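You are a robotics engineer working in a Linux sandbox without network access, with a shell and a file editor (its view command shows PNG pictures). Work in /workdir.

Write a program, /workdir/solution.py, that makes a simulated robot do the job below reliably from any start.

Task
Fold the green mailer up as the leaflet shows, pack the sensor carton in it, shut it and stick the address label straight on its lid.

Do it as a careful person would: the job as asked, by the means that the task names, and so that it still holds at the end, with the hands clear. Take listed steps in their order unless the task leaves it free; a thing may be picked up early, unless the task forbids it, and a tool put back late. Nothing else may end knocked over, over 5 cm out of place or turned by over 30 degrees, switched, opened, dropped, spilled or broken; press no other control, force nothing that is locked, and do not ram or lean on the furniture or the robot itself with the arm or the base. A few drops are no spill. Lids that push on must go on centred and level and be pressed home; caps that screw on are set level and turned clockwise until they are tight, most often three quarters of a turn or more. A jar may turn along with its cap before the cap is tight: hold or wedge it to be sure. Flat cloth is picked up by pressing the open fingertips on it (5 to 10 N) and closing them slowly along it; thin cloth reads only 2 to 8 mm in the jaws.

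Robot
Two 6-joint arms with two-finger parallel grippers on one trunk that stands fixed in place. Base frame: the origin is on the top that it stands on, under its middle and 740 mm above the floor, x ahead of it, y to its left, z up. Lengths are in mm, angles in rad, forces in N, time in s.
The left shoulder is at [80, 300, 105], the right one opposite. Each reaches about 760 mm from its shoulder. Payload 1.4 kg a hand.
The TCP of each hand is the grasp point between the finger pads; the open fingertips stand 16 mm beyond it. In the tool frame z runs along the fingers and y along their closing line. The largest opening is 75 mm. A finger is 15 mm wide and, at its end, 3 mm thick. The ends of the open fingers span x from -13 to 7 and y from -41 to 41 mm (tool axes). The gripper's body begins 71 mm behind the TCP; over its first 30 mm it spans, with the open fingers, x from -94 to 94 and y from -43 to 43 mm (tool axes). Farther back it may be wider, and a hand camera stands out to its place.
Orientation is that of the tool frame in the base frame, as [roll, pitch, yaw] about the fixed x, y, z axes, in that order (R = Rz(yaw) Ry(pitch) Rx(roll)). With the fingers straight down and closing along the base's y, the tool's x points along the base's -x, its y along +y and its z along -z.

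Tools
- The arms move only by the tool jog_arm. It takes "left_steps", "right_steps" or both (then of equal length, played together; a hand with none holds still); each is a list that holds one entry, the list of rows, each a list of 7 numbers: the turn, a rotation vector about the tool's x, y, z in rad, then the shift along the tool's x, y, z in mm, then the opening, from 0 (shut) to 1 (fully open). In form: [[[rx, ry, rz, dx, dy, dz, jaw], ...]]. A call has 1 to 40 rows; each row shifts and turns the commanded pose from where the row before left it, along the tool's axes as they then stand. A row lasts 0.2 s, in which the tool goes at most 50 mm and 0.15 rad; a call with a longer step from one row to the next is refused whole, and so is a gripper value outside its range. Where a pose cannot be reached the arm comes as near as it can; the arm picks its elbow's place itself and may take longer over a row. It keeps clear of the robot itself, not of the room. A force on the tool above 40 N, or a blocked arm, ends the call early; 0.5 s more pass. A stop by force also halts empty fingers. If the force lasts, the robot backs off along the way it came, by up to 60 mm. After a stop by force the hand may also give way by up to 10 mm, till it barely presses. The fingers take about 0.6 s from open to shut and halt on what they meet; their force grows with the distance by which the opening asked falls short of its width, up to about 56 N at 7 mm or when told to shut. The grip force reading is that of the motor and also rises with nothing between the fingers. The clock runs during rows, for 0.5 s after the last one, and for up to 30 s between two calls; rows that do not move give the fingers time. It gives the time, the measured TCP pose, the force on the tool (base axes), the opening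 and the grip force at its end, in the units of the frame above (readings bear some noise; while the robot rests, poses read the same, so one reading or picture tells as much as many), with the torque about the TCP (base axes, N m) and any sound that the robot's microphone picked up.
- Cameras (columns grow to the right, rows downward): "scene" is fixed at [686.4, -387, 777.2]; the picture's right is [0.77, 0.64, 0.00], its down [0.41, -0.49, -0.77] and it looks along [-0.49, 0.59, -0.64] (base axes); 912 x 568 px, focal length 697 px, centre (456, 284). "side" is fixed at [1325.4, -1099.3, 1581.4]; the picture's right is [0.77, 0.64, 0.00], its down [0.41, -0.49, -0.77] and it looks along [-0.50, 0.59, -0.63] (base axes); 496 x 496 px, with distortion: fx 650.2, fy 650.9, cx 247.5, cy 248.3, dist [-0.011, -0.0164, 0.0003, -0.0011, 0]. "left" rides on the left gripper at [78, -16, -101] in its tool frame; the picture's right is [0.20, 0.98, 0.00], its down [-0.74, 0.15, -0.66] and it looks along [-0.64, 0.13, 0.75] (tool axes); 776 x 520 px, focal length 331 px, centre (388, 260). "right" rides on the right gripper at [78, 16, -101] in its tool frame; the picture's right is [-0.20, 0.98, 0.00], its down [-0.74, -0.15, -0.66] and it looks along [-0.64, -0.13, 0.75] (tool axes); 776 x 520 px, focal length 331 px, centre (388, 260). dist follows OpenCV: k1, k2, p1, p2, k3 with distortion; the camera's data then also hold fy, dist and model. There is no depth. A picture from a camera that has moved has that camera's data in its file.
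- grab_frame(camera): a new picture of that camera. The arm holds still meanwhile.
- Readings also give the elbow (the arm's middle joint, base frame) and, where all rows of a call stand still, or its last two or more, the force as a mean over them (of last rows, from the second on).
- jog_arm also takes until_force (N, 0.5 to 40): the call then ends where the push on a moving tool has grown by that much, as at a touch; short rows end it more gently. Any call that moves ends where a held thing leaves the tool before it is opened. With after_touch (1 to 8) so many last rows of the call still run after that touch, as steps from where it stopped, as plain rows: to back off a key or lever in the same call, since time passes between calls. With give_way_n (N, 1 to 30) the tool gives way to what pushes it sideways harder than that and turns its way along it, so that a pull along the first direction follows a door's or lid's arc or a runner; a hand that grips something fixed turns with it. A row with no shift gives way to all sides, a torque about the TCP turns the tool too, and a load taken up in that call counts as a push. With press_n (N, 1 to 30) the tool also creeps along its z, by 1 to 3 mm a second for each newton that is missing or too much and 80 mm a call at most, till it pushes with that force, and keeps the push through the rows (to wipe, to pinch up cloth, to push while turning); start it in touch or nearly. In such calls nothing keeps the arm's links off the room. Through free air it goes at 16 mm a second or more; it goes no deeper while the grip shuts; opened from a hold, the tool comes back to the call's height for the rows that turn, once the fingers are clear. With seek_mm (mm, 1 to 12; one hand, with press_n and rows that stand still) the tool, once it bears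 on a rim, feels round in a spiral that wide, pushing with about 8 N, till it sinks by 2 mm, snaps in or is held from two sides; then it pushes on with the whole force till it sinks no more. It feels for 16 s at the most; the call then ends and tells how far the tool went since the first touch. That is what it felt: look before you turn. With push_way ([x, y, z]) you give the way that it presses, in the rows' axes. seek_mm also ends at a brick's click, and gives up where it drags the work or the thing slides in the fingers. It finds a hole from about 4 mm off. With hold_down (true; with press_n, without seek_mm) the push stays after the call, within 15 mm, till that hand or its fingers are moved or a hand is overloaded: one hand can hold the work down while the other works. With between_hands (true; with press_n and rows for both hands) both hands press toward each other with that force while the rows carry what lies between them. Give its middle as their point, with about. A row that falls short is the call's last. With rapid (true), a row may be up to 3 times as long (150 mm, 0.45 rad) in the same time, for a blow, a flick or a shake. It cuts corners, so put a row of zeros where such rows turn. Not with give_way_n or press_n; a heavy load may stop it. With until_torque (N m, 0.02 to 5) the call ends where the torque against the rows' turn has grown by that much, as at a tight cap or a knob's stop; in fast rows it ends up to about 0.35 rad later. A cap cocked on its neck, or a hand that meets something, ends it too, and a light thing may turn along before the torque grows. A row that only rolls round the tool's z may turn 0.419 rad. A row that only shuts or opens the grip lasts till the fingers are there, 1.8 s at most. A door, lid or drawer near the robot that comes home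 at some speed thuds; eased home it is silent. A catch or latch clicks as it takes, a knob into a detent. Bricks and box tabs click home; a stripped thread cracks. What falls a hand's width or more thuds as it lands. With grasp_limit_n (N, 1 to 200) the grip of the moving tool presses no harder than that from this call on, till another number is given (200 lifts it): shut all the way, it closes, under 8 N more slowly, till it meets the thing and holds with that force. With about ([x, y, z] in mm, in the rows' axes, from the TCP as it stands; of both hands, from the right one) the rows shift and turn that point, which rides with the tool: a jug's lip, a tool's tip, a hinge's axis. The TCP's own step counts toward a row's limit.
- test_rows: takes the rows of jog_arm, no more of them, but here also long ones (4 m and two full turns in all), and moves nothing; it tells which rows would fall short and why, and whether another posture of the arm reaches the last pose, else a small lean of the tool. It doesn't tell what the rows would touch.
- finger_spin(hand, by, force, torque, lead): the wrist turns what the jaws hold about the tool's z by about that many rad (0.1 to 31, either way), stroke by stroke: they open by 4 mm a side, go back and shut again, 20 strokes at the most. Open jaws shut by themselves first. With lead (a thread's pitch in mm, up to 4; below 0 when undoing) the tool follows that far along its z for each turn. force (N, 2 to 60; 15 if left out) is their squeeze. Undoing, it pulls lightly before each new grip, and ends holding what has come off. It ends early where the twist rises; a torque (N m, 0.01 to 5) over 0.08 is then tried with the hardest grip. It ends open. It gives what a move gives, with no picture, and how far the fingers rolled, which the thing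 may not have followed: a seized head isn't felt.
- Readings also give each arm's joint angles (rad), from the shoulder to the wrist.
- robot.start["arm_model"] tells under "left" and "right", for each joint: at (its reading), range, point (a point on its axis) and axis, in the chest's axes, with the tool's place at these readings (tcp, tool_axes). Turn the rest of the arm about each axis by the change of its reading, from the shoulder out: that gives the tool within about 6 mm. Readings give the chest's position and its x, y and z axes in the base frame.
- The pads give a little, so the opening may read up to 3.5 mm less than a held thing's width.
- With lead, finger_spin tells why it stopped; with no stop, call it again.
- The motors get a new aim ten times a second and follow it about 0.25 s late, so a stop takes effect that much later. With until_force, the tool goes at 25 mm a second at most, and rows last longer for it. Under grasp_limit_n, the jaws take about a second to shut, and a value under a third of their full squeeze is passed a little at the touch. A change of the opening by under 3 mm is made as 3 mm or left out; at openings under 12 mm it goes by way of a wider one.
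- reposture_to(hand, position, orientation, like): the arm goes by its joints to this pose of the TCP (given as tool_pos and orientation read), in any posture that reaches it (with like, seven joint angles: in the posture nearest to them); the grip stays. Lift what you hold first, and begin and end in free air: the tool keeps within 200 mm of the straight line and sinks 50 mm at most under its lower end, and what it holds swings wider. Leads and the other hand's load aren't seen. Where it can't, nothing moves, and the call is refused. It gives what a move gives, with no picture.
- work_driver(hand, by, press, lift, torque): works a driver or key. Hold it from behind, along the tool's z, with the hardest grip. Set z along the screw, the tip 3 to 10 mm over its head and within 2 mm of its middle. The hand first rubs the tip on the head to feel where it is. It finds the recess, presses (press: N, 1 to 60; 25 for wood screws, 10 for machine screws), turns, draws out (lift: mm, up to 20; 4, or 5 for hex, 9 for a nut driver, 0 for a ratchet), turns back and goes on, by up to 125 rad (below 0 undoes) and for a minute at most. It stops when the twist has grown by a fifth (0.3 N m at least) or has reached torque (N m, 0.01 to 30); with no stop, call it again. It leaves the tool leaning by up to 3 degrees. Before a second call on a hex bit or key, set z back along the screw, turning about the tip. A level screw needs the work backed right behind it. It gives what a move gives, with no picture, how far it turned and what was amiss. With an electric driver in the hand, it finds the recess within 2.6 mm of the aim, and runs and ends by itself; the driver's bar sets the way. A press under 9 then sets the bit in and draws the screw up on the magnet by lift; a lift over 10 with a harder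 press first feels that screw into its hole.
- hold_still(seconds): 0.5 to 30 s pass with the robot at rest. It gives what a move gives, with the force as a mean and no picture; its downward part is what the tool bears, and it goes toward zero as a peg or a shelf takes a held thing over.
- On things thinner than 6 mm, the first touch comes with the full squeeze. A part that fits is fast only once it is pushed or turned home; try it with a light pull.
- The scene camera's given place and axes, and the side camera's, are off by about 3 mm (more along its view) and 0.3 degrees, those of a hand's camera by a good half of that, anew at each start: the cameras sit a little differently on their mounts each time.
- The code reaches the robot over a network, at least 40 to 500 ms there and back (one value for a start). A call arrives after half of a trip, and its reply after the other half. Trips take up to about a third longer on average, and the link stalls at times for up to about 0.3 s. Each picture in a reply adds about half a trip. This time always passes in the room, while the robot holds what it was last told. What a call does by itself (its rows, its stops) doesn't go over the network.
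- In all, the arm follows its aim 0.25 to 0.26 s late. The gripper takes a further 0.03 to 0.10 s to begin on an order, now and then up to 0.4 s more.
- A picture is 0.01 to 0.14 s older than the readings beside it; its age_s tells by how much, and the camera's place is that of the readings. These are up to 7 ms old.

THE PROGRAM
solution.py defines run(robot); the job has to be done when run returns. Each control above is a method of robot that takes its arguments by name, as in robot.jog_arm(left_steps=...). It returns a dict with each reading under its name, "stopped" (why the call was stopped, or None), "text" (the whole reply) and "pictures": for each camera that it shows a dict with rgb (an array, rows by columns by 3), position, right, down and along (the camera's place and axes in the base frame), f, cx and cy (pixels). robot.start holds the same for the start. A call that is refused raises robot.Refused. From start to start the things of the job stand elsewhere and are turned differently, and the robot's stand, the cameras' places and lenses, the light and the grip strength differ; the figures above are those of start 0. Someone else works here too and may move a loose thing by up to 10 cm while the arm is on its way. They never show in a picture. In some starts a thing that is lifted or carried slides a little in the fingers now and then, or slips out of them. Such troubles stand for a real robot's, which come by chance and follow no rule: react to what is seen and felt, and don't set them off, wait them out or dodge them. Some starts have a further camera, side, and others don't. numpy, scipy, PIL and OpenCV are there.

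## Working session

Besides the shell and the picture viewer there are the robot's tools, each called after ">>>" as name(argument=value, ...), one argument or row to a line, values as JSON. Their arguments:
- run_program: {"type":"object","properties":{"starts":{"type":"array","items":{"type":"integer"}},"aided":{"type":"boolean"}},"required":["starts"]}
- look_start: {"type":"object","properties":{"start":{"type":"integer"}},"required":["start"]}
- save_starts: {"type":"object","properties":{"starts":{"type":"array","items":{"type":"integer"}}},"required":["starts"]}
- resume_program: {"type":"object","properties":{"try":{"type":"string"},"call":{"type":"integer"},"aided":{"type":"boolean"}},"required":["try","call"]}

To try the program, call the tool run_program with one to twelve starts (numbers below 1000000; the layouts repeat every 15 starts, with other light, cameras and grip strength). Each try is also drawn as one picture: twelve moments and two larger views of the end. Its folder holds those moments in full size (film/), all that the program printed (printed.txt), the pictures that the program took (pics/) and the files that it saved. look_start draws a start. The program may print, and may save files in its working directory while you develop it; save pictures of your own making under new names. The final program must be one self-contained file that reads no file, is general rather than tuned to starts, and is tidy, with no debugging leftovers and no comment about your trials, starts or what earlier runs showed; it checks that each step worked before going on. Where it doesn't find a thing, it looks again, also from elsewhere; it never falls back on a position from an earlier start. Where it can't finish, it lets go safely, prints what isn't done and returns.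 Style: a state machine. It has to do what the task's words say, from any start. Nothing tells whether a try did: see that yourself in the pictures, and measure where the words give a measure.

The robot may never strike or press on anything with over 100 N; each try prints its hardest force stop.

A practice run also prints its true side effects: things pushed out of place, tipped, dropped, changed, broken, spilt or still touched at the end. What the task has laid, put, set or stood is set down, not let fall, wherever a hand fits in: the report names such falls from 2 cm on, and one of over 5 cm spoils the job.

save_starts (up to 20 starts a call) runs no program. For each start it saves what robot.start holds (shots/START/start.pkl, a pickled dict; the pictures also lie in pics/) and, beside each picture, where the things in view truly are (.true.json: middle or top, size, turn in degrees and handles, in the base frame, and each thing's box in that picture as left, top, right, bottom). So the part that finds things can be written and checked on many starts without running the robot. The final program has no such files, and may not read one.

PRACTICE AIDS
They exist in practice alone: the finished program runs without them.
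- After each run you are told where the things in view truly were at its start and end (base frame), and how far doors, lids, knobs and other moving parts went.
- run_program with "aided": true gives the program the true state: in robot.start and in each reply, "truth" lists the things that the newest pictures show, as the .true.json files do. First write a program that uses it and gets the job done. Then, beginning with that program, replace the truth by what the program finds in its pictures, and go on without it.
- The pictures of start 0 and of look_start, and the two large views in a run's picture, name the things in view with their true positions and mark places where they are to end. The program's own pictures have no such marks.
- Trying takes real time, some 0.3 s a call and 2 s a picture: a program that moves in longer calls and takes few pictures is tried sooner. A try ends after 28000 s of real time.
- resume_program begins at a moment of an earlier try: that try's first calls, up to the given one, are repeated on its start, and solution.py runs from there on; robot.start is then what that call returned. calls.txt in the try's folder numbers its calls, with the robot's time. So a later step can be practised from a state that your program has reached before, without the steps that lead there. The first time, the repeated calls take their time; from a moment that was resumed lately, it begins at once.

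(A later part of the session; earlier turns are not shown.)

```bash
cd /workdir; ls; ls src dev; wc -l src/* dev/*.py; cat src/a_geom.py
```

```text
dev
pics
runs
shots
solution.py
src
start0
v
dev:
__pycache__
cal.pkl
cal.py
dry.py
exp.py
flat.py
hand.py
lib.py
mont.py
t1.py
t2.py
t3.py
tv.py
tv2.py

src:
a_geom.py
b_vision.py
  266 src/a_geom.py
  297 src/b_vision.py
   39 dev/cal.py
   32 dev/dry.py
   31 dev/exp.py
   57 dev/flat.py
   16 dev/hand.py
  127 dev/lib.py
   19 dev/mont.py
   12 dev/t1.py
   48 dev/t2.py
    8 dev/t3.py
   33 dev/tv.py
   16 dev/tv2.py
 1001 total
import cv2
import numpy as np
from scipy.ndimage import map_coordinates
from scipy.spatial.transform import Rotation

LEFT, RIGHT = "left", "right"
HANDS = (LEFT, RIGHT)
X, Y, Z = np.eye(3)


# ---------------------------------------------------------------- geometry

def vec(*v):
    return np.array(v, float)


def unit(v):
    return np.asarray(v, float) / np.linalg.norm(v)


def sin(degrees):
    return np.sin(np.radians(degrees))


def cos(degrees):
    return np.cos(np.radians(degrees))


def rotv(v):
    return cv2.Rodrigues(np.asarray(v, float))[0]


def logv(R):
    return Rotation.from_matrix(R).as_rotvec()


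def rot(axis, degrees):
    return rotv(np.asarray(axis, float) * np.radians(degrees))


def frame(p=(0, 0, 0), R=np.eye(3)):
    T = np.eye(4)
    T[:3, :3], T[:3, 3] = R, p
    return T


def inv(T):
    return frame(-T[:3, :3].T @ T[:3, 3], T[:3, :3].T)


def apply(T, points):
    return np.asarray(points, float) @ T[:3, :3].T + T[:3, 3]


def turn_about(point, axis, degrees):
    R = rot(axis, degrees)
    return frame(point - R @ point, R)


def blend(A, B, t):
    R = A[:3, :3] @ rotv(t * logv(A[:3, :3].T @ B[:3, :3]))
    return frame(A[:3, 3] * (1 - t) + B[:3, 3] * t, R)


def orthonormal(M):
    u, _, vt = np.linalg.svd(M)
    return u @ vt


def attitude(along, camera_side):
    """Tool axes with the fingers pointing `along` and the camera toward `camera_side`."""
    z = unit(along)
    x = unit(camera_side - z * (z @ camera_side))
    return np.column_stack([x, np.cross(z, x), z])


def placed(point, R, tool_point):
    """The tool pose with axes R that puts `tool_point` (tool frame) at `point`."""
    return frame(np.asarray(point, float) - R @ np.asarray(tool_point, float), R)


def cuboid(xs, ys, zs):
    return np.array([(x, y, z) for x in xs for y in ys for z in zs], float)


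# ---------------------------------------------------------------- the arms

JOINTS = [0, 1, 3, 4, 5, 6]
SERVO_STIFFNESS = vec(80, 80, 80, 10, 10, 10)  # N m / rad
TIP = vec(-3, 0, 16)                           # middle of the fingertips, tool frame
BALL = np.array([unit(p) for p in cuboid((-1, 0, 1), (-1, 0, 1), (-1, 0, 1)) if p.any()])


class Arm:
    """Kinematics of one arm, in terms of its readings."""

    def __init__(self, start, hand):
        model, chest = start["arm_model"][hand], vec(*start["chest position"])
        self.home = np.array(model["at"])[JOINTS]
        self.limits = np.array(model["range"])[JOINTS]
        self.points = np.array(model["point"])[JOINTS] + chest
        self.axes = np.array([unit(a) for a in np.array(model["axis"])[JOINTS]])
        self.tool = frame(model["tcp"] + chest, orthonormal(np.array(model["tool_axes"]).T))
        self.camera_y = -18 if hand == LEFT else 18

    def chain(self, q):
        """The tool pose, and a point on and the direction of each joint's axis."""
        T, points, axes = np.eye(4), [], []
        for p, a, d in zip(self.points, self.axes, q - self.home):
            points.append(apply(T, p))
            axes.append(T[:3, :3] @ a)
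            R = rotv(a * d)
            T = T @ frame(p - R @ p, R)
        return T @ self.tool, np.array(points), np.array(axes)

    def pose(self, q):
        return self.chain(q)[0]

    def jacobian(self, q):
        T, points, axes = self.chain(q)
        return T, np.vstack([np.cross(axes, T[:3, 3] - points).T, axes.T])

    def solve(self, T, q=None):
        """Joint angles for pose T and their least distance from a stop (negative: no such pose)."""
        q = (self.home if q is None else q).copy()
        weight = vec(1, 1, 1, 200, 200, 200)
        for _ in range(40):
            now, J = self.jacobian(q)
            miss = np.r_[T[:3, 3] - now[:3, 3], logv(T[:3, :3] @ now[:3, :3].T)] * weight
            if np.abs(miss).max() < 0.02:
                break
            J = J * weight[:, None]
            step = np.linalg.solve(J.T @ J + 4 * np.eye(6), J.T @ miss)
            q = np.clip(q + step / max(1, np.abs(step).max() / 0.4), *(self.limits + (-0.5, 0.5)).T)
        margin = np.minimum(q - self.limits[:, 0], self.limits[:, 1] - q).min()
        return q, (margin if np.abs(miss).max() < 1 else -9.0)

    def weight_torques(self, q):
        """Rough torques (N m) that the arm's own weight puts on its joints."""
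        T, P, axes = self.chain(q)
        places = np.array([(P[1] + P[2]) / 2, (P[2] + P[3]) / 2, P[3], P[4], P[5], apply(T, (-44, 0, -90))])
        masses, borne_by = vec(1.4, 1.0, 0.4, 0.4, 0.4, 0.7), vec(1, 2, 3, 3, 4, 5)
        return np.array([(masses * (borne_by >= i)) @ np.cross(places - P[i], -9.8e-3 * Z) @ axes[i]
                         for i in range(6)])

    def hand_hulls(self, T, gap):
        """Point sets whose convex hulls cover the two fingers, the rail, the motor and the camera."""
        finger = np.array([(4, 0, 17), (-11, 0, 17), (4, 4, 17), (-11, 4, 17), (5, -2, -52), (5, 27, -42),
                           (-108, -2, -52), (-108, 36, -44)], float) + (0, gap / 2, 0)
        half = max(56, gap / 2 + 45)
        parts = [finger, finger * (1, -1, 1), cuboid((-100, 5), (-half, half), (-82, -50)),
                 cuboid((-76, -16), (-30, 30), (-215, -82)), cuboid((-16, 80), (-24, 24), (-124, -108)),
                 BALL * 22 + (86, self.camera_y, -111)]
        return [apply(T, part) for part in parts]

    def link_hulls(self, q):
        """Point sets whose convex hulls cover the foot and the links."""
        P = self.chain(q)[1]
        links = [(P[0] * (1, 1, 0) + 30 * Z, P[1], 52), (P[1], P[2], 48), (P[2], P[3], 68), (P[3], P[5], 48)]
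        return [np.vstack([a + BALL * r, b + BALL * r]) for a, b, r in links]


# ---------------------------------------------------------------- the mailer
# Mailer frame: origin on the table under the middle of the base, x toward the front wall, z up.
# Sides are named by the sign of y.

CARD = 3.0
HALF_DEPTH, HALF_WIDTH = 56.5, 88.0
WALL = 58.0
SIDES = (1, -1)


class Panel:
    """One stiff panel of the blank; it folds upward about its crease."""

    def __init__(self, parent, crease, outward, corners, cut):
        self.parent = parent
        self.crease = vec(*crease, CARD / 2)
        self.outward = vec(*outward, 0)
        self.axis = np.cross(self.outward, Z)
        self.corners = np.array(corners, float)
        middle = self.corners.mean(0)
        self.spots, self.normals = np.zeros((0, 3)), np.zeros((0, 3))
        for line in cut:
            line = np.array(line, float)
            for a, b in zip(line, line[1:]):
                count = int(np.linalg.norm(b - a) / 4)
                along = unit(b - a)
                normal = vec(along[1], -along[0], 0)
                normal *= np.sign(normal[:2] @ (a - middle))
                spots = a + (b - a) * ((np.arange(count) + 0.5) / max(count, 1))[:, None]
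                self.spots = np.vstack([self.spots, np.c_[spots, np.zeros(count)]])
                self.normals = np.vstack([self.normals, np.tile(normal, (count, 1))])
        hull = cv2.convexHull(self.corners.astype(np.float32))[:, 0].astype(float)
        edges = np.roll(hull, -1, 0) - hull
        inward = np.c_[-edges[:, 1], edges[:, 0]] / np.linalg.norm(edges, axis=1)[:, None]
        self.fence = inward, (inward * hull).sum(1)

    def depth_inside(self, xy):
        return (xy @ self.fence[0].T - self.fence[1]).min(-1)


def make_panels():
    def both(half):
        return half + [(u, -v) for u, v in half[::-1]]

    def each(*lines):
        return [[(u, s * v) for u, v in line] for line in lines for s in SIDES]

    tuck = [(-225, 73.3), (-258, 72.8), (-268, 70), (-274, 63.5), (-276.5, 55)]
    panels = {
        "base": Panel(None, (0, 0), (1, 0), both([(-56.5, 88), (56.5, 88)]),
                      each([(19, 80.8), (41, 80.8)], [(-19, 80.8), (-41, 80.8)])),
        "front": Panel("base", (56.5, 0), (1, 0), both([(56.5, 85), (114.5, 85)]),
                       each([(114.5, 12), (114.5, 84)])),
        "back": Panel("base", (-56.5, 0), (-1, 0), both([(-56.5, 85), (-115, 85)]), []),
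        "lid": Panel("back", (-115, 0), (-1, 0), both([(-115, 77), (-225, 77)]), []),
        "tuck": Panel("lid", (-225, 0), (-1, 0), both(tuck), [both(tuck)]),
    }
    for s in SIDES:
        def side(points):
            return [(u, s * v) for u, v in points]

        for wall, f in (("front", 1), ("back", -1)):
            ear = side([(f * u, v) for u, v in
                        [(112.5, 85), (111, 113), (97, 138), (63.5, 138), (60.5, 135), (60, 85)]])
            panels[wall + " ear", s] = Panel(wall, (0, s * 85), (0, s), ear, [ear])
        outer = side([(58, 88), (58, 146.4), (-58, 146.4), (-58, 88)])
        panels["outer", s] = Panel("base", (0, s * 88), (0, s), outer, [outer[:2], outer[2:]])
        panels["top", s] = Panel(("outer", s), (0, s * 146.4), (0, s),
                                 side([(54, 146.4), (54, 153), (-54, 153), (-54, 146.4)]), [])
        inner = side([(54, 153), (51.5, 209), (-51.5, 209), (-54, 153)])
        panels["inner", s] = Panel(("top", s), (0, s * 153), (0, s), inner,
                                   [side([(54, 153), (51.5, 209), (41, 209)]), side([(19, 209), (-19, 209)]),
                                    side([(-41, 209), (-51.5, 209), (-54, 153)])])
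        wing = side([(-218, 77), (-201, 127), (-164, 127), (-155, 121.5), (-143, 112.5), (-130, 100),
                     (-119, 85), (-117, 77)])
        panels["wing", s] = Panel("lid", (0, s * 77), (0, s), wing, [wing[:-1]])
    return panels


PANELS = make_panels()
CREASES = list(PANELS)[1:]


def panel_frames(base, angles):
    """For each panel the motion that takes it from the flat blank to where it is."""
    frames = {"base": base}
    for name in CREASES:
        panel = PANELS[name]
        frames[name] = frames[panel.parent] @ turn_about(panel.crease, panel.axis, angles[name])
    return frames


def panels_hit(frames, eye, points):
    """For each panel, how far along the rays from `eye` (1 = at `points`) it is met; inf for a miss."""
    hits = {}
    for name, T in frames.items():
        back = inv(T)
        start, ends = apply(back, eye), apply(back, points)
        face = CARD if start[2] > CARD / 2 else 0.0
        rays = ends - start
        t = (face - start[2]) / np.where(np.abs(rays[:, 2]) < 1e-9, 1e-9, rays[:, 2])
        inside = PANELS[name].depth_inside(start[:2] + rays[:, :2] * t[:, None]) > 0
        hits[name] = np.where(inside & (t > 0), t, np.inf)
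    return hits
```

```bash
cd /workdir; cat src/b_vision.py
```

```text
from a_geom import *


# ---------------------------------------------------------------- pictures

MAST = [np.vstack([BALL * 24, BALL * 24 + 900 * Z]), np.vstack([BALL * 52, BALL * 40 + 70 * Z])]


class View:
    """A picture with the readings that belong to it."""

    def __init__(self, camera, picture, readings):
        self.camera, self.readings, self.rgb = camera, readings, picture["rgb"]
        self.f, self.centre = picture["f"], vec(picture["cx"], picture["cy"]) - 0.5
        self.given = frame(picture["position"],
                           orthonormal(np.column_stack([picture[k] for k in ("right", "down", "along")])))
        self.pose = self.given
        self.smooth = cv2.GaussianBlur(self.rgb.astype(np.float32), (0, 0), 0.8)
        r, g, b = np.moveaxis(self.smooth, 2, 0)
        self.excess = np.minimum(g - r, 4 * (g - b) + 0.4 * g)
        self.green = self.excess / (g + r + 20)
        self.hidden = np.zeros(self.green.shape, np.uint8)

    def project(self, points):
        local = apply(inv(self.pose), points)
        return self.centre + self.f * local[..., :2] / np.maximum(local[..., 2:], 1e-3)

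    def rays(self, pixels):
        flat = (np.asarray(pixels, float) - self.centre) / self.f
        return np.concatenate([flat, np.ones(flat.shape[:-1] + (1,))], -1) @ self.pose[:3, :3].T

    def on_level(self, pixels, height):
        rays = self.rays(pixels)
        return self.pose[:3, 3] + rays * ((height - self.pose[2, 3]) / rays[..., 2:])

    def inside(self, pixels, border=3):
        size = vec(*self.green.shape[::-1])
        return ((pixels > border) & (pixels < size - 1 - border)).all(-1)

    def sample(self, image, pixels):
        return map_coordinates(image, [pixels[..., 1], pixels[..., 0]], order=1, mode="nearest")

    def free(self, pixels):
        return self.inside(pixels) & (self.sample(self.hidden, pixels) == 0)

    def hide(self, hulls):
        """Mark what the given convex bodies cover."""
        self.hidden[:] = 0
        for hull in hulls:
            depth = apply(inv(self.pose), hull)[:, 2] - 12
            near, far = hull[depth <= 0], hull[depth > 0]
            if not len(far):
                continue
            share = (depth[depth > 0][:, None] / (depth[depth > 0][:, None] - depth[depth <= 0]))[..., None]
            cuts = (far[:, None] * (1 - share) + near * share).reshape(-1, 3)
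            pixels = np.clip(self.project(np.vstack([far, cuts])), -2e4, 2e4).astype(np.int32)
            cv2.fillConvexPoly(self.hidden, cv2.convexHull(pixels), 255)
        self.hidden = cv2.dilate(self.hidden, np.ones((7, 7), np.uint8))

    def from_above(self, xs, ys, height, image):
        """`image` laid out on a level plane (rows by x, columns by y), and where that is really seen."""
        grid = np.stack([*np.meshgrid(xs, ys, indexing="ij"), np.full((len(xs), len(ys)), height)], -1)
        pixels = self.project(grid).astype(np.float32)
        return cv2.remap(image, pixels[..., 0], pixels[..., 1], cv2.INTER_LINEAR), self.free(pixels)

    def green_ends(self, pixels, normals, reach):
        """How far along each normal the green ends, nearest first; nan where it doesn't within reach."""
        steps = np.arange(-np.ceil(reach.max()) - 4, np.ceil(reach.max()) + 4.1, 1.0)
        line = pixels[:, None] + normals[:, None] * steps[:, None]
        excess, green, free = self.sample(self.excess, line), self.sample(self.green, line), self.free(line)
        fall = excess[:, 1:-3] - excess[:, 3:-1]
        before, peak, after = fall[:, :-2], fall[:, 1:-1], fall[:, 2:]
        within = green[:, :-6]
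        beyond = np.minimum(np.minimum(green[:, 4:-2], green[:, 5:-1]), green[:, 6:])
        good = ((peak >= before) & (peak > after) & (peak > 0.2 * excess[:, :-6]) & (within > 0.05)
                & (beyond < 0.5 * within) & free[:, :-6] & free[:, 6:])
        where = steps[3:-3] + 0.5 * (before - after) / np.minimum(before - 2 * peak + after, -1e-6)
        distance = np.where(good & (np.abs(where) < reach[:, None]), np.abs(where), np.inf)
        nearest = distance.argmin(1)[:, None]
        return np.where(np.isfinite(distance.min(1)), np.take_along_axis(where, nearest, 1)[:, 0], np.nan)


def read_pose(readings, hand):
    return frame(readings[hand + "_tool_pos"],
                 Rotation.from_euler("xyz", readings[hand + "_orientation"]).as_matrix())


def read_joints(readings, hand):
    return np.array(readings[hand + "_joint angles"])[JOINTS]


class Tracker:
    """One Gaussian estimate of the arms' and cameras' errors and of the mailer's place and folds.

    Each picture updates it by fitting the cut edges of the mailer's panels to where the green ends.
    """

    def __init__(self, arms):
        self.arms, self.slots, mean, spread = arms, {}, [], []

        def add(name, sigmas, values=0.0):
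            self.slots[name] = slice(len(mean), len(mean) + len(sigmas))
            mean.extend(np.broadcast_to(values, len(sigmas)))
            spread.extend(sigmas)

        for hand in HANDS:
            add((hand, "zero"), [0.012, 0.012, 0.012, 0.04, 0.04, 0.04])
            add((hand, "flex"), [1e-6, 0.002, 0.002, 0.006, 0.006, 1e-6], [0, 0.001, 0.001, 0.012, 0.012, 0])
            add((hand, "stand"), [5, 5, 2.5])
            add((hand, "mount"), [1.0, 1.0, 1.3, 0.003, 0.003, 0.003])
        add(("scene", "mount"), [4, 4, 7, 0.007, 0.007, 0.007])
        add("jitter", [1e-3] * 6)
        add("base", [30, 30, 10])
        for name in CREASES:
            add(name, [0.2])
        self.x, self.P = np.array(mean, float), np.diag(np.square(spread))

    def __getitem__(self, name):
        return self.x[self.slots[name]]

    def reset(self, name, value, sigma):
        slot = self.slots[name]
        self.x[slot] = value
        self.P[slot, :] = self.P[:, slot] = 0
        self.P[slot, slot] = np.diag(np.broadcast_to(np.square(sigma), len(self[name])))

    def loosen(self, name, sigma):
        slot = self.slots[name]
        self.P[slot, slot] += np.diag(np.broadcast_to(np.square(sigma), len(self[name])))

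    def sigma(self, name):
        return np.sqrt(np.diag(self.P)[self.slots[name]])

    def angle(self, name):
        return self[name][0]

    def base(self):
        x, y, yaw = self["base"]
        return frame((x, y, 0), rot(Z, yaw))

    def frames(self):
        return panel_frames(self.base(), {name: self.angle(name) for name in CREASES})

    def joint_errors(self, hand, q):
        return self[hand, "zero"] + self[hand, "flex"] * self.arms[hand].weight_torques(q)

    def true_joints(self, readings, hand):
        q = self.arms[hand].solve(read_pose(readings, hand), read_joints(readings, hand))[0]
        return q + self.joint_errors(hand, q)

    def true_pose(self, readings, hand):
        return frame(self[hand, "stand"]) @ self.arms[hand].pose(self.true_joints(readings, hand))

    def joints_for(self, hand, T, near):
        """The joint readings at which the tool truly has pose T, and their margin to the stops."""
        arm = self.arms[hand]
        q, margin = arm.solve(frame(-self[hand, "stand"]) @ T, near)
        q = q - self.joint_errors(hand, q)
        if margin > -9:
            margin = np.minimum(q - arm.limits[:, 0], arm.limits[:, 1] - q).min()
        return q, margin

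    def locate(self, view):
        """Set the view's camera pose; give how it moves (shift, turn about the origin) with the state."""
        twists = np.zeros((6, len(self.x)))
        camera, pose = view.camera, view.given
        if camera in HANDS:
            q = self.true_joints(view.readings, camera)
            tool, points, axes = self.arms[camera].chain(q)
            pose = frame(self[camera, "stand"]) @ tool @ inv(read_pose(view.readings, camera)) @ pose
            joints = np.vstack([np.cross(points, axes).T, axes.T])
            twists[:, self.slots[camera, "zero"]] = joints
            twists[:, self.slots[camera, "flex"]] = joints * self.arms[camera].weight_torques(q)
            twists[:3, self.slots[camera, "stand"]] = np.eye(3)
        for name in ((camera, "mount"), "jitter"):
            pose = pose @ frame(self[name][:3], rotv(self[name][3:]))
            R = pose[:3, :3]
            twists[:, self.slots[name]] = np.block([[R, np.cross(pose[:3, 3], R.T).T], [np.zeros((3, 3)), R]])
        view.pose = pose
        return twists

    def hide_robot(self, view):
        hulls = list(MAST)
        for hand, arm in self.arms.items():
            q, stand = self.true_joints(view.readings, hand), self[hand, "stand"]
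            parts = arm.hand_hulls(arm.pose(q), view.readings[hand + "_finger_gap"])
            links = arm.link_hulls(q)
            if hand == view.camera:
                parts, links = parts[:3], links[:2]
            hulls += [part + stand for part in parts + links]
        view.hide(hulls)

    def edges(self, view, twists):
        """The cut edges that should show: pixels, outward normals, slopes by the state, panel names."""
        frames, eye = self.frames(), view.pose[:3, 3]
        spots, alongs, outs, beyonds, owners = [], [], [], [], []
        for i, (name, panel) in enumerate(PANELS.items()):
            T = frames[name]
            face = CARD if apply(inv(T), eye)[2] > CARD / 2 else 0.0
            spots.append(apply(T, panel.spots + face * Z))
            beyonds.append(apply(T, panel.spots + (CARD - face) * Z))
            outs.append(panel.normals @ T[:3, :3].T)
            alongs.append(np.cross(panel.normals, Z) @ T[:3, :3].T)
            owners.append(np.full(len(panel.spots), i))
        spots, alongs, outs, beyonds, owners = map(np.concatenate, (spots, alongs, outs, beyonds, owners))
        pixels = view.project(spots)
        tangents = view.project(spots + alongs * 0.1) - pixels
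        normals = tangents[:, ::-1] * (1, -1) / (np.linalg.norm(tangents, axis=1)[:, None] + 1e-9)
        spread = ((view.project(spots + outs * 0.1) - pixels) * normals).sum(1) * 10
        normals *= np.where(spread < 0, -1, 1)[:, None]
        cut_width = ((view.project(beyonds) - pixels) * normals).sum(1)
        local = apply(inv(view.pose), spots)
        keep = view.free(pixels) & (local[:, 2] > 25) & (np.abs(spread) > 0.15 * view.f / local[:, 2])
        for offset in (-3, 0, 5, 2):
            hits = panels_hit(frames, eye, eye + view.rays(pixels + offset * normals) * local[:, 2:])
            others = np.array([np.where(owners == i, np.inf, t) for i, t in enumerate(hits.values())]).min(0)
            keep &= others > 1 + (4 if offset > 0 else -1) / local[:, 2].clip(1)
        keep &= np.isinf(others) | (cut_width > 1.5)
        self.dbg = keep, spread
        spots, pixels, normals, local, owners = (a[keep] for a in (spots, pixels, normals, local, owners))
        pull = np.c_[normals, -(normals * local[:, :2]).sum(1) / local[:, 2]] * view.f / local[:, 2:]
        pull = pull @ view.pose[:3, :3].T
        wrench = np.c_[pull, np.cross(spots, pull)]
        slopes = -wrench @ twists

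        def turning(point, axis):
            return np.radians(wrench @ np.r_[np.cross(point, axis), axis])

        slopes[:, self.slots["base"]] = np.c_[pull[:, :2], turning(frames["base"][:3, 3], Z)]
        names = list(PANELS)
        for i, name in enumerate(names):
            while name != "base":
                T, panel = frames[name], PANELS[name]
                slopes[owners == i, self.slots[name].start] = turning(
                    apply(T, panel.crease), T[:3, :3] @ panel.axis)[owners == i]
                name = panel.parent
        return pixels, normals, slopes, owners

    def fit(self, view, prior):
        """Pull the state onto the edges in the view; give the information gained and the edges' misses."""
        stiffness = np.linalg.inv(self.P)
        for share in (1, 1, 0.7, 0.5, 0.35, 0.25, 0.15, 0.1, 0.05, 0, 0, 0):
            pixels, normals, slopes, owners = self.edges(view, self.locate(view))
            if not len(pixels):
                return stiffness, np.zeros(0), owners
            reach = np.clip(share * 2.5 * np.sqrt(((slopes @ self.P) * slopes).sum(1)), 0, 70) + 3.5
            misses = view.green_ends(pixels, normals, reach)
            found = np.isfinite(misses)
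            miss = np.nan_to_num(misses)
            weights = found / (1 + (miss / (reach / 3.5)) ** 2) / (1.5 ** 2 + (reach / 6) ** 2)
            information = stiffness + slopes.T @ (slopes * weights[:, None])
            self.x += np.linalg.solve(information, slopes.T @ (weights * miss) - stiffness @ (self.x - prior))
        return information, misses, owners

    def update(self, view, tries=1):
        """Take a view in. Gives, for each panel, how many edge spots matched and how many should have."""
        self.reset("jitter", 0, [0.5, 0.5, 0.5, 0.002, 0.002, 0.002] if view.camera in HANDS
                   else [0.3, 0.3, 0.3, 0.0003, 0.0003, 0.0003])
        prior, random, results = self.x.copy(), np.random.default_rng(0), []
        self.locate(view)
        self.hide_robot(view)
        for attempt in range(tries):
            self.x = prior + (attempt > 0) * np.linalg.cholesky(self.P) @ random.standard_normal(len(prior))
            information, misses, owners = self.fit(view, prior)
            matched = np.abs(np.nan_to_num(misses, nan=9)) < 1.8
            score = matched.sum() - 0.5 * (~matched).sum() - (self.x - prior) @ np.linalg.solve(self.P, self.x - prior)
            results.append((score, self.x, information, matched, owners))
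            if matched.size and matched.mean() > 0.9:
                break
        _, self.x, information, matched, owners = max(results, key=lambda result: result[0])
        if matched.sum() >= 20 and matched.mean() > 0.6:
            P = np.linalg.inv(information)
            self.P = (P + P.T) / 2
        else:
            self.x, matched = prior, matched & False
        self.locate(view)
        return {name: vec(matched[owners == i].sum(), (owners == i).sum()) for i, name in enumerate(PANELS)}

    def search_blank(self, view):
        """Find the flat blank anywhere on the table; give the share of it that is seen green."""
        self.locate(view)
        self.hide_robot(view)
        cell, half = 5.0, 60
        xs, ys = np.arange(-250, 800, cell), np.arange(-700, 900, cell)
        green, seen = view.from_above(xs, ys, CARD, view.green)
        evidence = np.where(seen, np.where(green > 0.06, 1, -0.6), 0).astype(np.float32)
        best = (-np.inf,)
        for yaw in range(0, 360, 3):
            shape = np.zeros((2 * half + 1, 2 * half + 1), np.float32)
            for panel in PANELS.values():
                corners = (panel.corners @ rot(Z, yaw)[:2, :2].T / cell + half)[:, ::-1]
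                cv2.fillConvexPoly(shape, np.round(corners * 16).astype(np.int32), 1, shift=4)
            scores = cv2.matchTemplate(evidence, shape, cv2.TM_CCORR) / shape.sum()
            i, j = np.unravel_index(scores.argmax(), scores.shape)
            best = max(best, (scores[i, j], xs[i + half], ys[j + half], (yaw + 180) % 360 - 180))
        self.reset("base", best[1:], [8, 8, 3])
        return best[0]
```

```bash
cd /workdir; cat dev/lib.py; cat dev/exp.py; cat dev/dry.py
```

```text
import numpy as np, pickle, time, cv2
from scipy.spatial.transform import Rotation as Rot
np.set_printoptions(precision=1,suppress=True,linewidth=200)
def rotv(v): return cv2.Rodrigues(np.asarray(v,float))[0]
def logv(R): return Rot.from_matrix(R).as_rotvec()
def unit(v): v=np.asarray(v,float); return v/np.linalg.norm(v)
def Rx(d): return rotv([np.radians(d),0,0])
def Ry(d): return rotv([0,np.radians(d),0])
def Rz(d): return rotv([0,0,np.radians(d)])
def TF(p=(0,0,0),R=np.eye(3)):
    T=np.eye(4);T[:3,:3]=R;T[:3,3]=p;return T
def inv(T): return TF(-T[:3,:3].T@T[:3,3],T[:3,:3].T)
def app(T,P): return np.asarray(P,float)@T[:3,:3].T+T[:3,3]
def aim(z,x):
    z=unit(z); x=np.asarray(x,float); x=unit(x-z*(x@z)); return np.column_stack([x,np.cross(z,x),z])
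def pose(r,h): return TF(r[h+'_tool_pos'],Rot.from_euler('xyz',r[h+'_orientation']).as_matrix())
IDX=[0,1,3,4,5,6]
class Kin:
    def __init__(s,start,h):
        m=start['arm_model'][h]; c=np.array(start['chest position'])
        s.at=np.array(m['at'])[IDX]; s.lim=np.array(m['range'])[IDX]
        s.pt=np.array(m['point'])[IDX]+c; s.ax=np.array([unit(a) for a in np.array(m['axis'])[IDX]])
        u,_,vt=np.linalg.svd(np.array(m['tool_axes']).T)
        s.T0=TF(np.array(m['tcp'])+c,u@vt)
    def chain(s,q):
        T=np.eye(4);P=[];A=[];L=[]
        for p,a,d in zip(s.pt,s.ax,q-s.at):
            P.append(app(T,p));A.append(T[:3,:3]@a)
            R=rotv(a*d);T=T@TF(p-R@p,R);L.append(T)
        return T@s.T0,np.array(P),np.array(A),L
    def fk(s,q): return s.chain(q)[0]
    def jac(s,q):
        T,P,A,_=s.chain(q)
        return T,np.vstack([np.cross(A,T[:3,3]-P).T,A.T])
    def ik(s,T,q=None,n=40):
        q=(s.at if q is None else q).copy(); w=np.array([1,1,1,200,200,200.])
        for i in range(n):
            C,J=s.jac(q); e=np.r_[T[:3,3]-C[:3,3],logv(T[:3,:3]@C[:3,:3].T)]*w
            if np.abs(e).max()<.02: break
            J=J*w[:,None]; d=np.linalg.solve(J.T@J+4*np.eye(6),J.T@e)
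            q+=d/max(1,np.abs(d).max()/.4)
            q=np.clip(q,s.lim[:,0]-.5,s.lim[:,1]+.5)
        m=np.minimum(q-s.lim[:,0],s.lim[:,1]-q).min()
        return q,(m if np.abs(e).max()<1 else -9)
def interp(A,B,t): return TF(A[:3,3]*(1-t)+B[:3,3]*t,A[:3,:3]@rotv(t*logv(A[:3,:3].T@B[:3,:3])))
class Bot:
    def __init__(s,robot,start0=None):
        s.robot=robot; s.r=robot.start; st=start0 or robot.start
        s.kin={h:Kin(st,h) for h in ('left','right')}
        s.cmd={h:pose(s.r,h) for h in s.kin}; s.jaw={h:min(1,s.r[h+'_finger_gap']/75) for h in s.kin}
        s.log=[]; s.test=True; s.truth={}
    def T(s,h): return pose(s.r,h)
    def q(s,h): return np.array(s.r[h+'_joint angles'])[IDX]
    def F(s,h): return np.array(s.r[h+'_contact_force'])
    def sync(s,h): s.cmd[h]=s.T(h)
    def note(s,r):
        for t in r.get('truth') or []: s.truth[t['name'].replace('green mailer','').strip()]=t
    def play(s,paths,**kw):
        """paths: hand -> list of (T,jaw), one a row"""
        n=max(len(p) for p in paths.values())
        for h,p in paths.items():
            q=s.q(h)
            for T,j in p:
                q,m=s.kin[h].ik(T,q)
                if m<0.01: s.save(); raise RuntimeError(f'unreachable {h} {T[:3,3]} {np.round(q,2).tolist()} {m}')
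        for i in range(0,n,40):
            a={}
            for h,p in paths.items():
                rows=[]
                for T,j in (p+[p[-1]]*(n-len(p)))[i:i+40]:
                    D=inv(s.cmd[h])@T; rows.append([*map(float,logv(D[:3,:3])),*map(float,D[:3,3]),float(j)]); s.cmd[h]=T; s.jaw[h]=j
                a[h+'_steps']=[rows]
            if s.test:
                t=s.robot.test_rows(**a)['text']
                if 'short' in t and 'would fall short' in t: print('  TEST',t); s.save(); raise RuntimeError('short')
            s.r=s.robot.jog_arm(**a,**kw); s.note(s.r)
            x=[l for l in s.r['text'].split('\n') if not l.startswith(('t:','left_','right_','chest','left joints','right joints'))]
            if x: print('  TEXT',x)
            if s.r['stopped']:
                print('STOP',s.r['stopped'])
                for h in paths: s.sync(h)
                break
        return s.r
    def rows(s,h,way,v=30,w=.14,jaw=None):
        A=s.cmd[h];out=[];j=s.jaw[h] if jaw is None else jaw
        for B in way:
            n=int(max(1,np.ceil(np.linalg.norm(B[:3,3]-A[:3,3])/v),np.ceil(np.linalg.norm(logv(A[:3,:3].T@B[:3,:3]))/w)))
            out+=[(interp(A,B,(i+1)/n),j) for i in range(n)];A=B
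        return out
    def go(s,h,*way,v=30,w=.14,jaw=None,**kw): return s.play({h:s.rows(h,way,v,w,jaw)},**kw)
    def by(s,h,d,**kw): return s.go(h,TF(d)@s.cmd[h],**kw)
    def jrows(s,h,T,jaw=None):
        k=s.kin[h];q0,_=k.ik(s.cmd[h],s.q(h));q1,m=k.ik(T,q0)
        if m<0: print('UNREACH',h,q1,m)
        return s.rows(h,[k.fk(q0+(q1-q0)*t) for t in np.linspace(0,1,int(np.abs(q1-q0).max()/.1)+2)[1:-1]]+[T],45,.145,jaw)
    def jgo(s,h,T,jaw=None): return s.play({h:s.jrows(h,T,jaw)})
    def show(s,h,tag=''):
        T=s.T(h);E=s.cmd[h]
        print(f"{tag} t={s.r['t']} {h[0]} p={T[:3,3]} cmd-p={E[:3,3]-T[:3,3]} dR={np.degrees(logv(E[:3,:3]@T[:3,:3].T))} F={s.F(h)} gap={s.r[h+'_finger_gap']}",flush=True)
    def snap(s,c,tag=''):
        g=s.robot.grab_frame(camera=c); s.note(g); p=g['pictures'][c]
        s.log.append(dict(tag=tag,cam=c,pic=p,r={k:v for k,v in s.r.items() if k not in('pictures','text')},truth=g.get('truth'),cmd={h:T.copy() for h,T in s.cmd.items()}))
        return p
    def save(s): pickle.dump(s.log,open('log.pkl','wb'))
    def ang(s,tag=''):
        ab=lambda n:''.join(w[0] for w in n.split()).upper()
        print(tag,' '.join(f"{ab(n)}={t['now']:.0f}" for n,t in s.truth.items() if 'now' in t and abs(t['now'])>.5),'| base',s.truth['']['centre'],s.truth['']['yaw'],s.truth['']['tilt'],flush=True)
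    def box(s):
        t=s.truth['']; return TF([t['centre'][0],t['centre'][1],0],Rz(t['yaw']-90))
def tip(p,R,off=(-3,0,16)): return TF(np.asarray(p,float)-R@np.asarray(off,float),R)
def lean(az,tilt,roll=0):
    # fingers lean by tilt toward azimuth az; roll 0: camera on the side they point away from
    return Rz(az)@Ry(-tilt)@down(roll)
def down(yaw): return Rz(yaw)@np.diag([-1.,1,-1])
KP=np.array([80,80,80,10,10,10.])
def load_pose(b,h,T,F,off=(0,0,16)):
    """the command that makes the point off of a hand resting at T push with F"""
    k=b.kin[h];q,_=k.ik(T,b.q(h));C,J=k.jac(q);F=np.asarray(F,float)
    tau=J.T@np.r_[F,np.cross(C[:3,:3]@off,F)]/1000
    return k.fk(q+tau/KP)
def sweep_pt(th,tau,L,dep,M):
    """tip place and force in the (outward, up) plane of a hinge for a flap at th; the finger face leans out by tau"""
    t,a=np.radians(th),np.radians(tau); d=np.array([np.cos(t),np.sin(t)]); n=np.array([-d[1],d[0]]); f=np.array([np.sin(a),np.cos(a)])
    if th<90-tau:
        p=d*L-n*1.5-f*dep; k=np.radians(max(0,90-tau-th-25)); F=(n-d*np.tan(k))*M/L
    else: p=d*(L-dep)-n*1.5; F=n*M/(L-dep)
    return p,F
from lib import *
import flat,cal
def corr(b,h,B):
    p=b.snap(h,'cal'); Tc,n,e=flat.fitcam(p,B); T=b.T(h); Tt=Tc@inv(flat.camT(p))@T
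    print('corr',h,n,round(e,2),Tt[:3,3]-T[:3,3],np.degrees(logv(T[:3,:3].T@Tt[:3,:3]))); return inv(Tt)@T
def run(robot):
    st0=pickle.load(open('/workdir/shots/8/start.pkl','rb'))
    b=Bot(robot,st0); L,R='left','right'
    b.snap('scene'); B=b.box(); Y=b.truth['']['yaw']-90; W=lambda *p: app(B,p)
    U,V=B[:3,0],B[:3,1]; v0=60; tau=8; lead=(2,0,16)
    RL=Ry(tau)@Rx(-25)@down(0)
    b.jgo(L,B@tip((125,v0,70),RL,lead),jaw=0); CL=corr(b,L,B)
    RR=lean(90,30,0)
    b.jgo(R,B@tip((-30,-45,60),RR),jaw=0); CR=corr(b,R,B)
    T=B@tip((-30,-45,3),RR)@CR
    b.go(R,TF((0,0,5))@T,v=15);b.go(R,load_pose(b,R,T,(0,0,-15)),v=8); b.show(R,'hold'); b.ang()
    def st(t,h=L):
        T=inv(b.box())@b.T(h)@inv(CL); print(t,app(T,lead),b.F(h),end=' '); b.ang()
    def at(th,M,dep=12):
        p,F=sweep_pt(th,tau,58,dep,M); T=B@tip((56.5+p[0],v0,1.5+p[1]),RL,lead)@CL
        return load_pose(b,L,T,U*F[0]+(0,0,F[1]),lead)
    b.go(L,TF(U*6)@at(41,0)); st('start')
    b.go(L,*[at(a,min(250,(a-38)*8)) for a in range(41,91,7)],v=15); st('90')
    b.go(L,*[at(a,250) for a in range(90,111,10)],v=15); st('110')
    b.go(L,*[at(a,max(0,250-(110-a)*7)) for a in range(110,54,-11)],v=15); st('free')
    b.go(L,*[at(a,min(250,(a-55)*7)) for a in range(60,131,10)],v=15); st('130')
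    b.go(L,*[at(a,max(0,250-(130-a)*7)) for a in range(130,69,-10)],v=15); st('free')
    b.go(L,*[at(a,min(250,(a-70)*7)) for a in range(70,131,10)],v=15); st('130')
    b.r=robot.hold_still(seconds=10); b.note(b.r); st('held')
    b.go(L,*[at(a,max(0,250-(130-a)*7)) for a in range(130,69,-10)],v=15); st('free'); b.snap('scene')
    b.save()
"""python3 dry.py <run prefix> : runs exp.run on a kinematic stand-in that starts from the run's last logged state"""
import sys,io,contextlib
from lib import *
import lib,mont,flat
class Fake:
    dry=True
    def __init__(s,l,st):
        s.start={**st,**l['r']}; s.l=l; s.st=st; s.k={h:Kin(st,h) for h in('left','right')}; s.r=dict(s.start); s.T={h:pose(s.r,h) for h in s.k}; s.low=9
    def test_rows(s,**a): return {'text':''}
    def hold_still(s,**a): return s.r
    def jog_arm(s,**a):
        s.r=dict(s.r,text='',stopped=None,truth=s.l['truth'])
        for h in s.k:
            q=np.array(s.r[h+'_joint angles'])[IDX]
            for r in a.get(h+'_steps',[[]])[0]:
                s.T[h]=s.T[h]@TF(r[3:6],rotv(r[:3])); q,m=s.k[h].ik(s.T[h],q); s.r[h+'_finger_gap']=75*r[6]; s.low=min(s.low,m)
            s.r[h+'_tool_pos']=s.T[h][:3,3]; s.r[h+'_orientation']=Rot.from_matrix(s.T[h][:3,:3]).as_euler('xyz'); s.r[h+'_joint angles']=np.insert(q,2,0)
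        return s.r
    def grab_frame(s,camera): return {'pictures':{camera:s.st['pictures'][camera]},'truth':s.l['truth']}
if __name__=='__main__':
    import exp,glob
    a=sys.argv[1]
    if a.startswith('s'): st=pickle.load(open(f'/workdir/shots/{a[1:]}/start.pkl','rb')); import json; l=dict(r={},truth=json.load(open(glob.glob(f'/workdir/shots/{a[1:]}/pics/*scene*.true.json')[0])))
    else: l=mont.load(a)[int(sys.argv[2]) if len(sys.argv)>2 else -1]; st=pickle.load(open('/workdir/shots/%d/start.pkl'%(int(glob.glob(f'/workdir/runs/{a}*')[0].split('start')[1])%15),'rb'))
    if isinstance(l['truth'],dict): l['truth']=l['truth']['things']
    exp.corr=lambda *a,**k:np.eye(4); Bot.save=lambda s:None; f=Fake(l,st)
    o=io.StringIO()
    try:
        with contextlib.redirect_stdout(o): exp.run(f)
        print('dry ok, least margin',round(f.low,2))
    except Exception as e:
        import traceback; print(o.getvalue()[-300:]); print([ (t.lineno) for t in traceback.extract_tb(e.__traceback__) if 'exp' in t.filename],repr(e))
```

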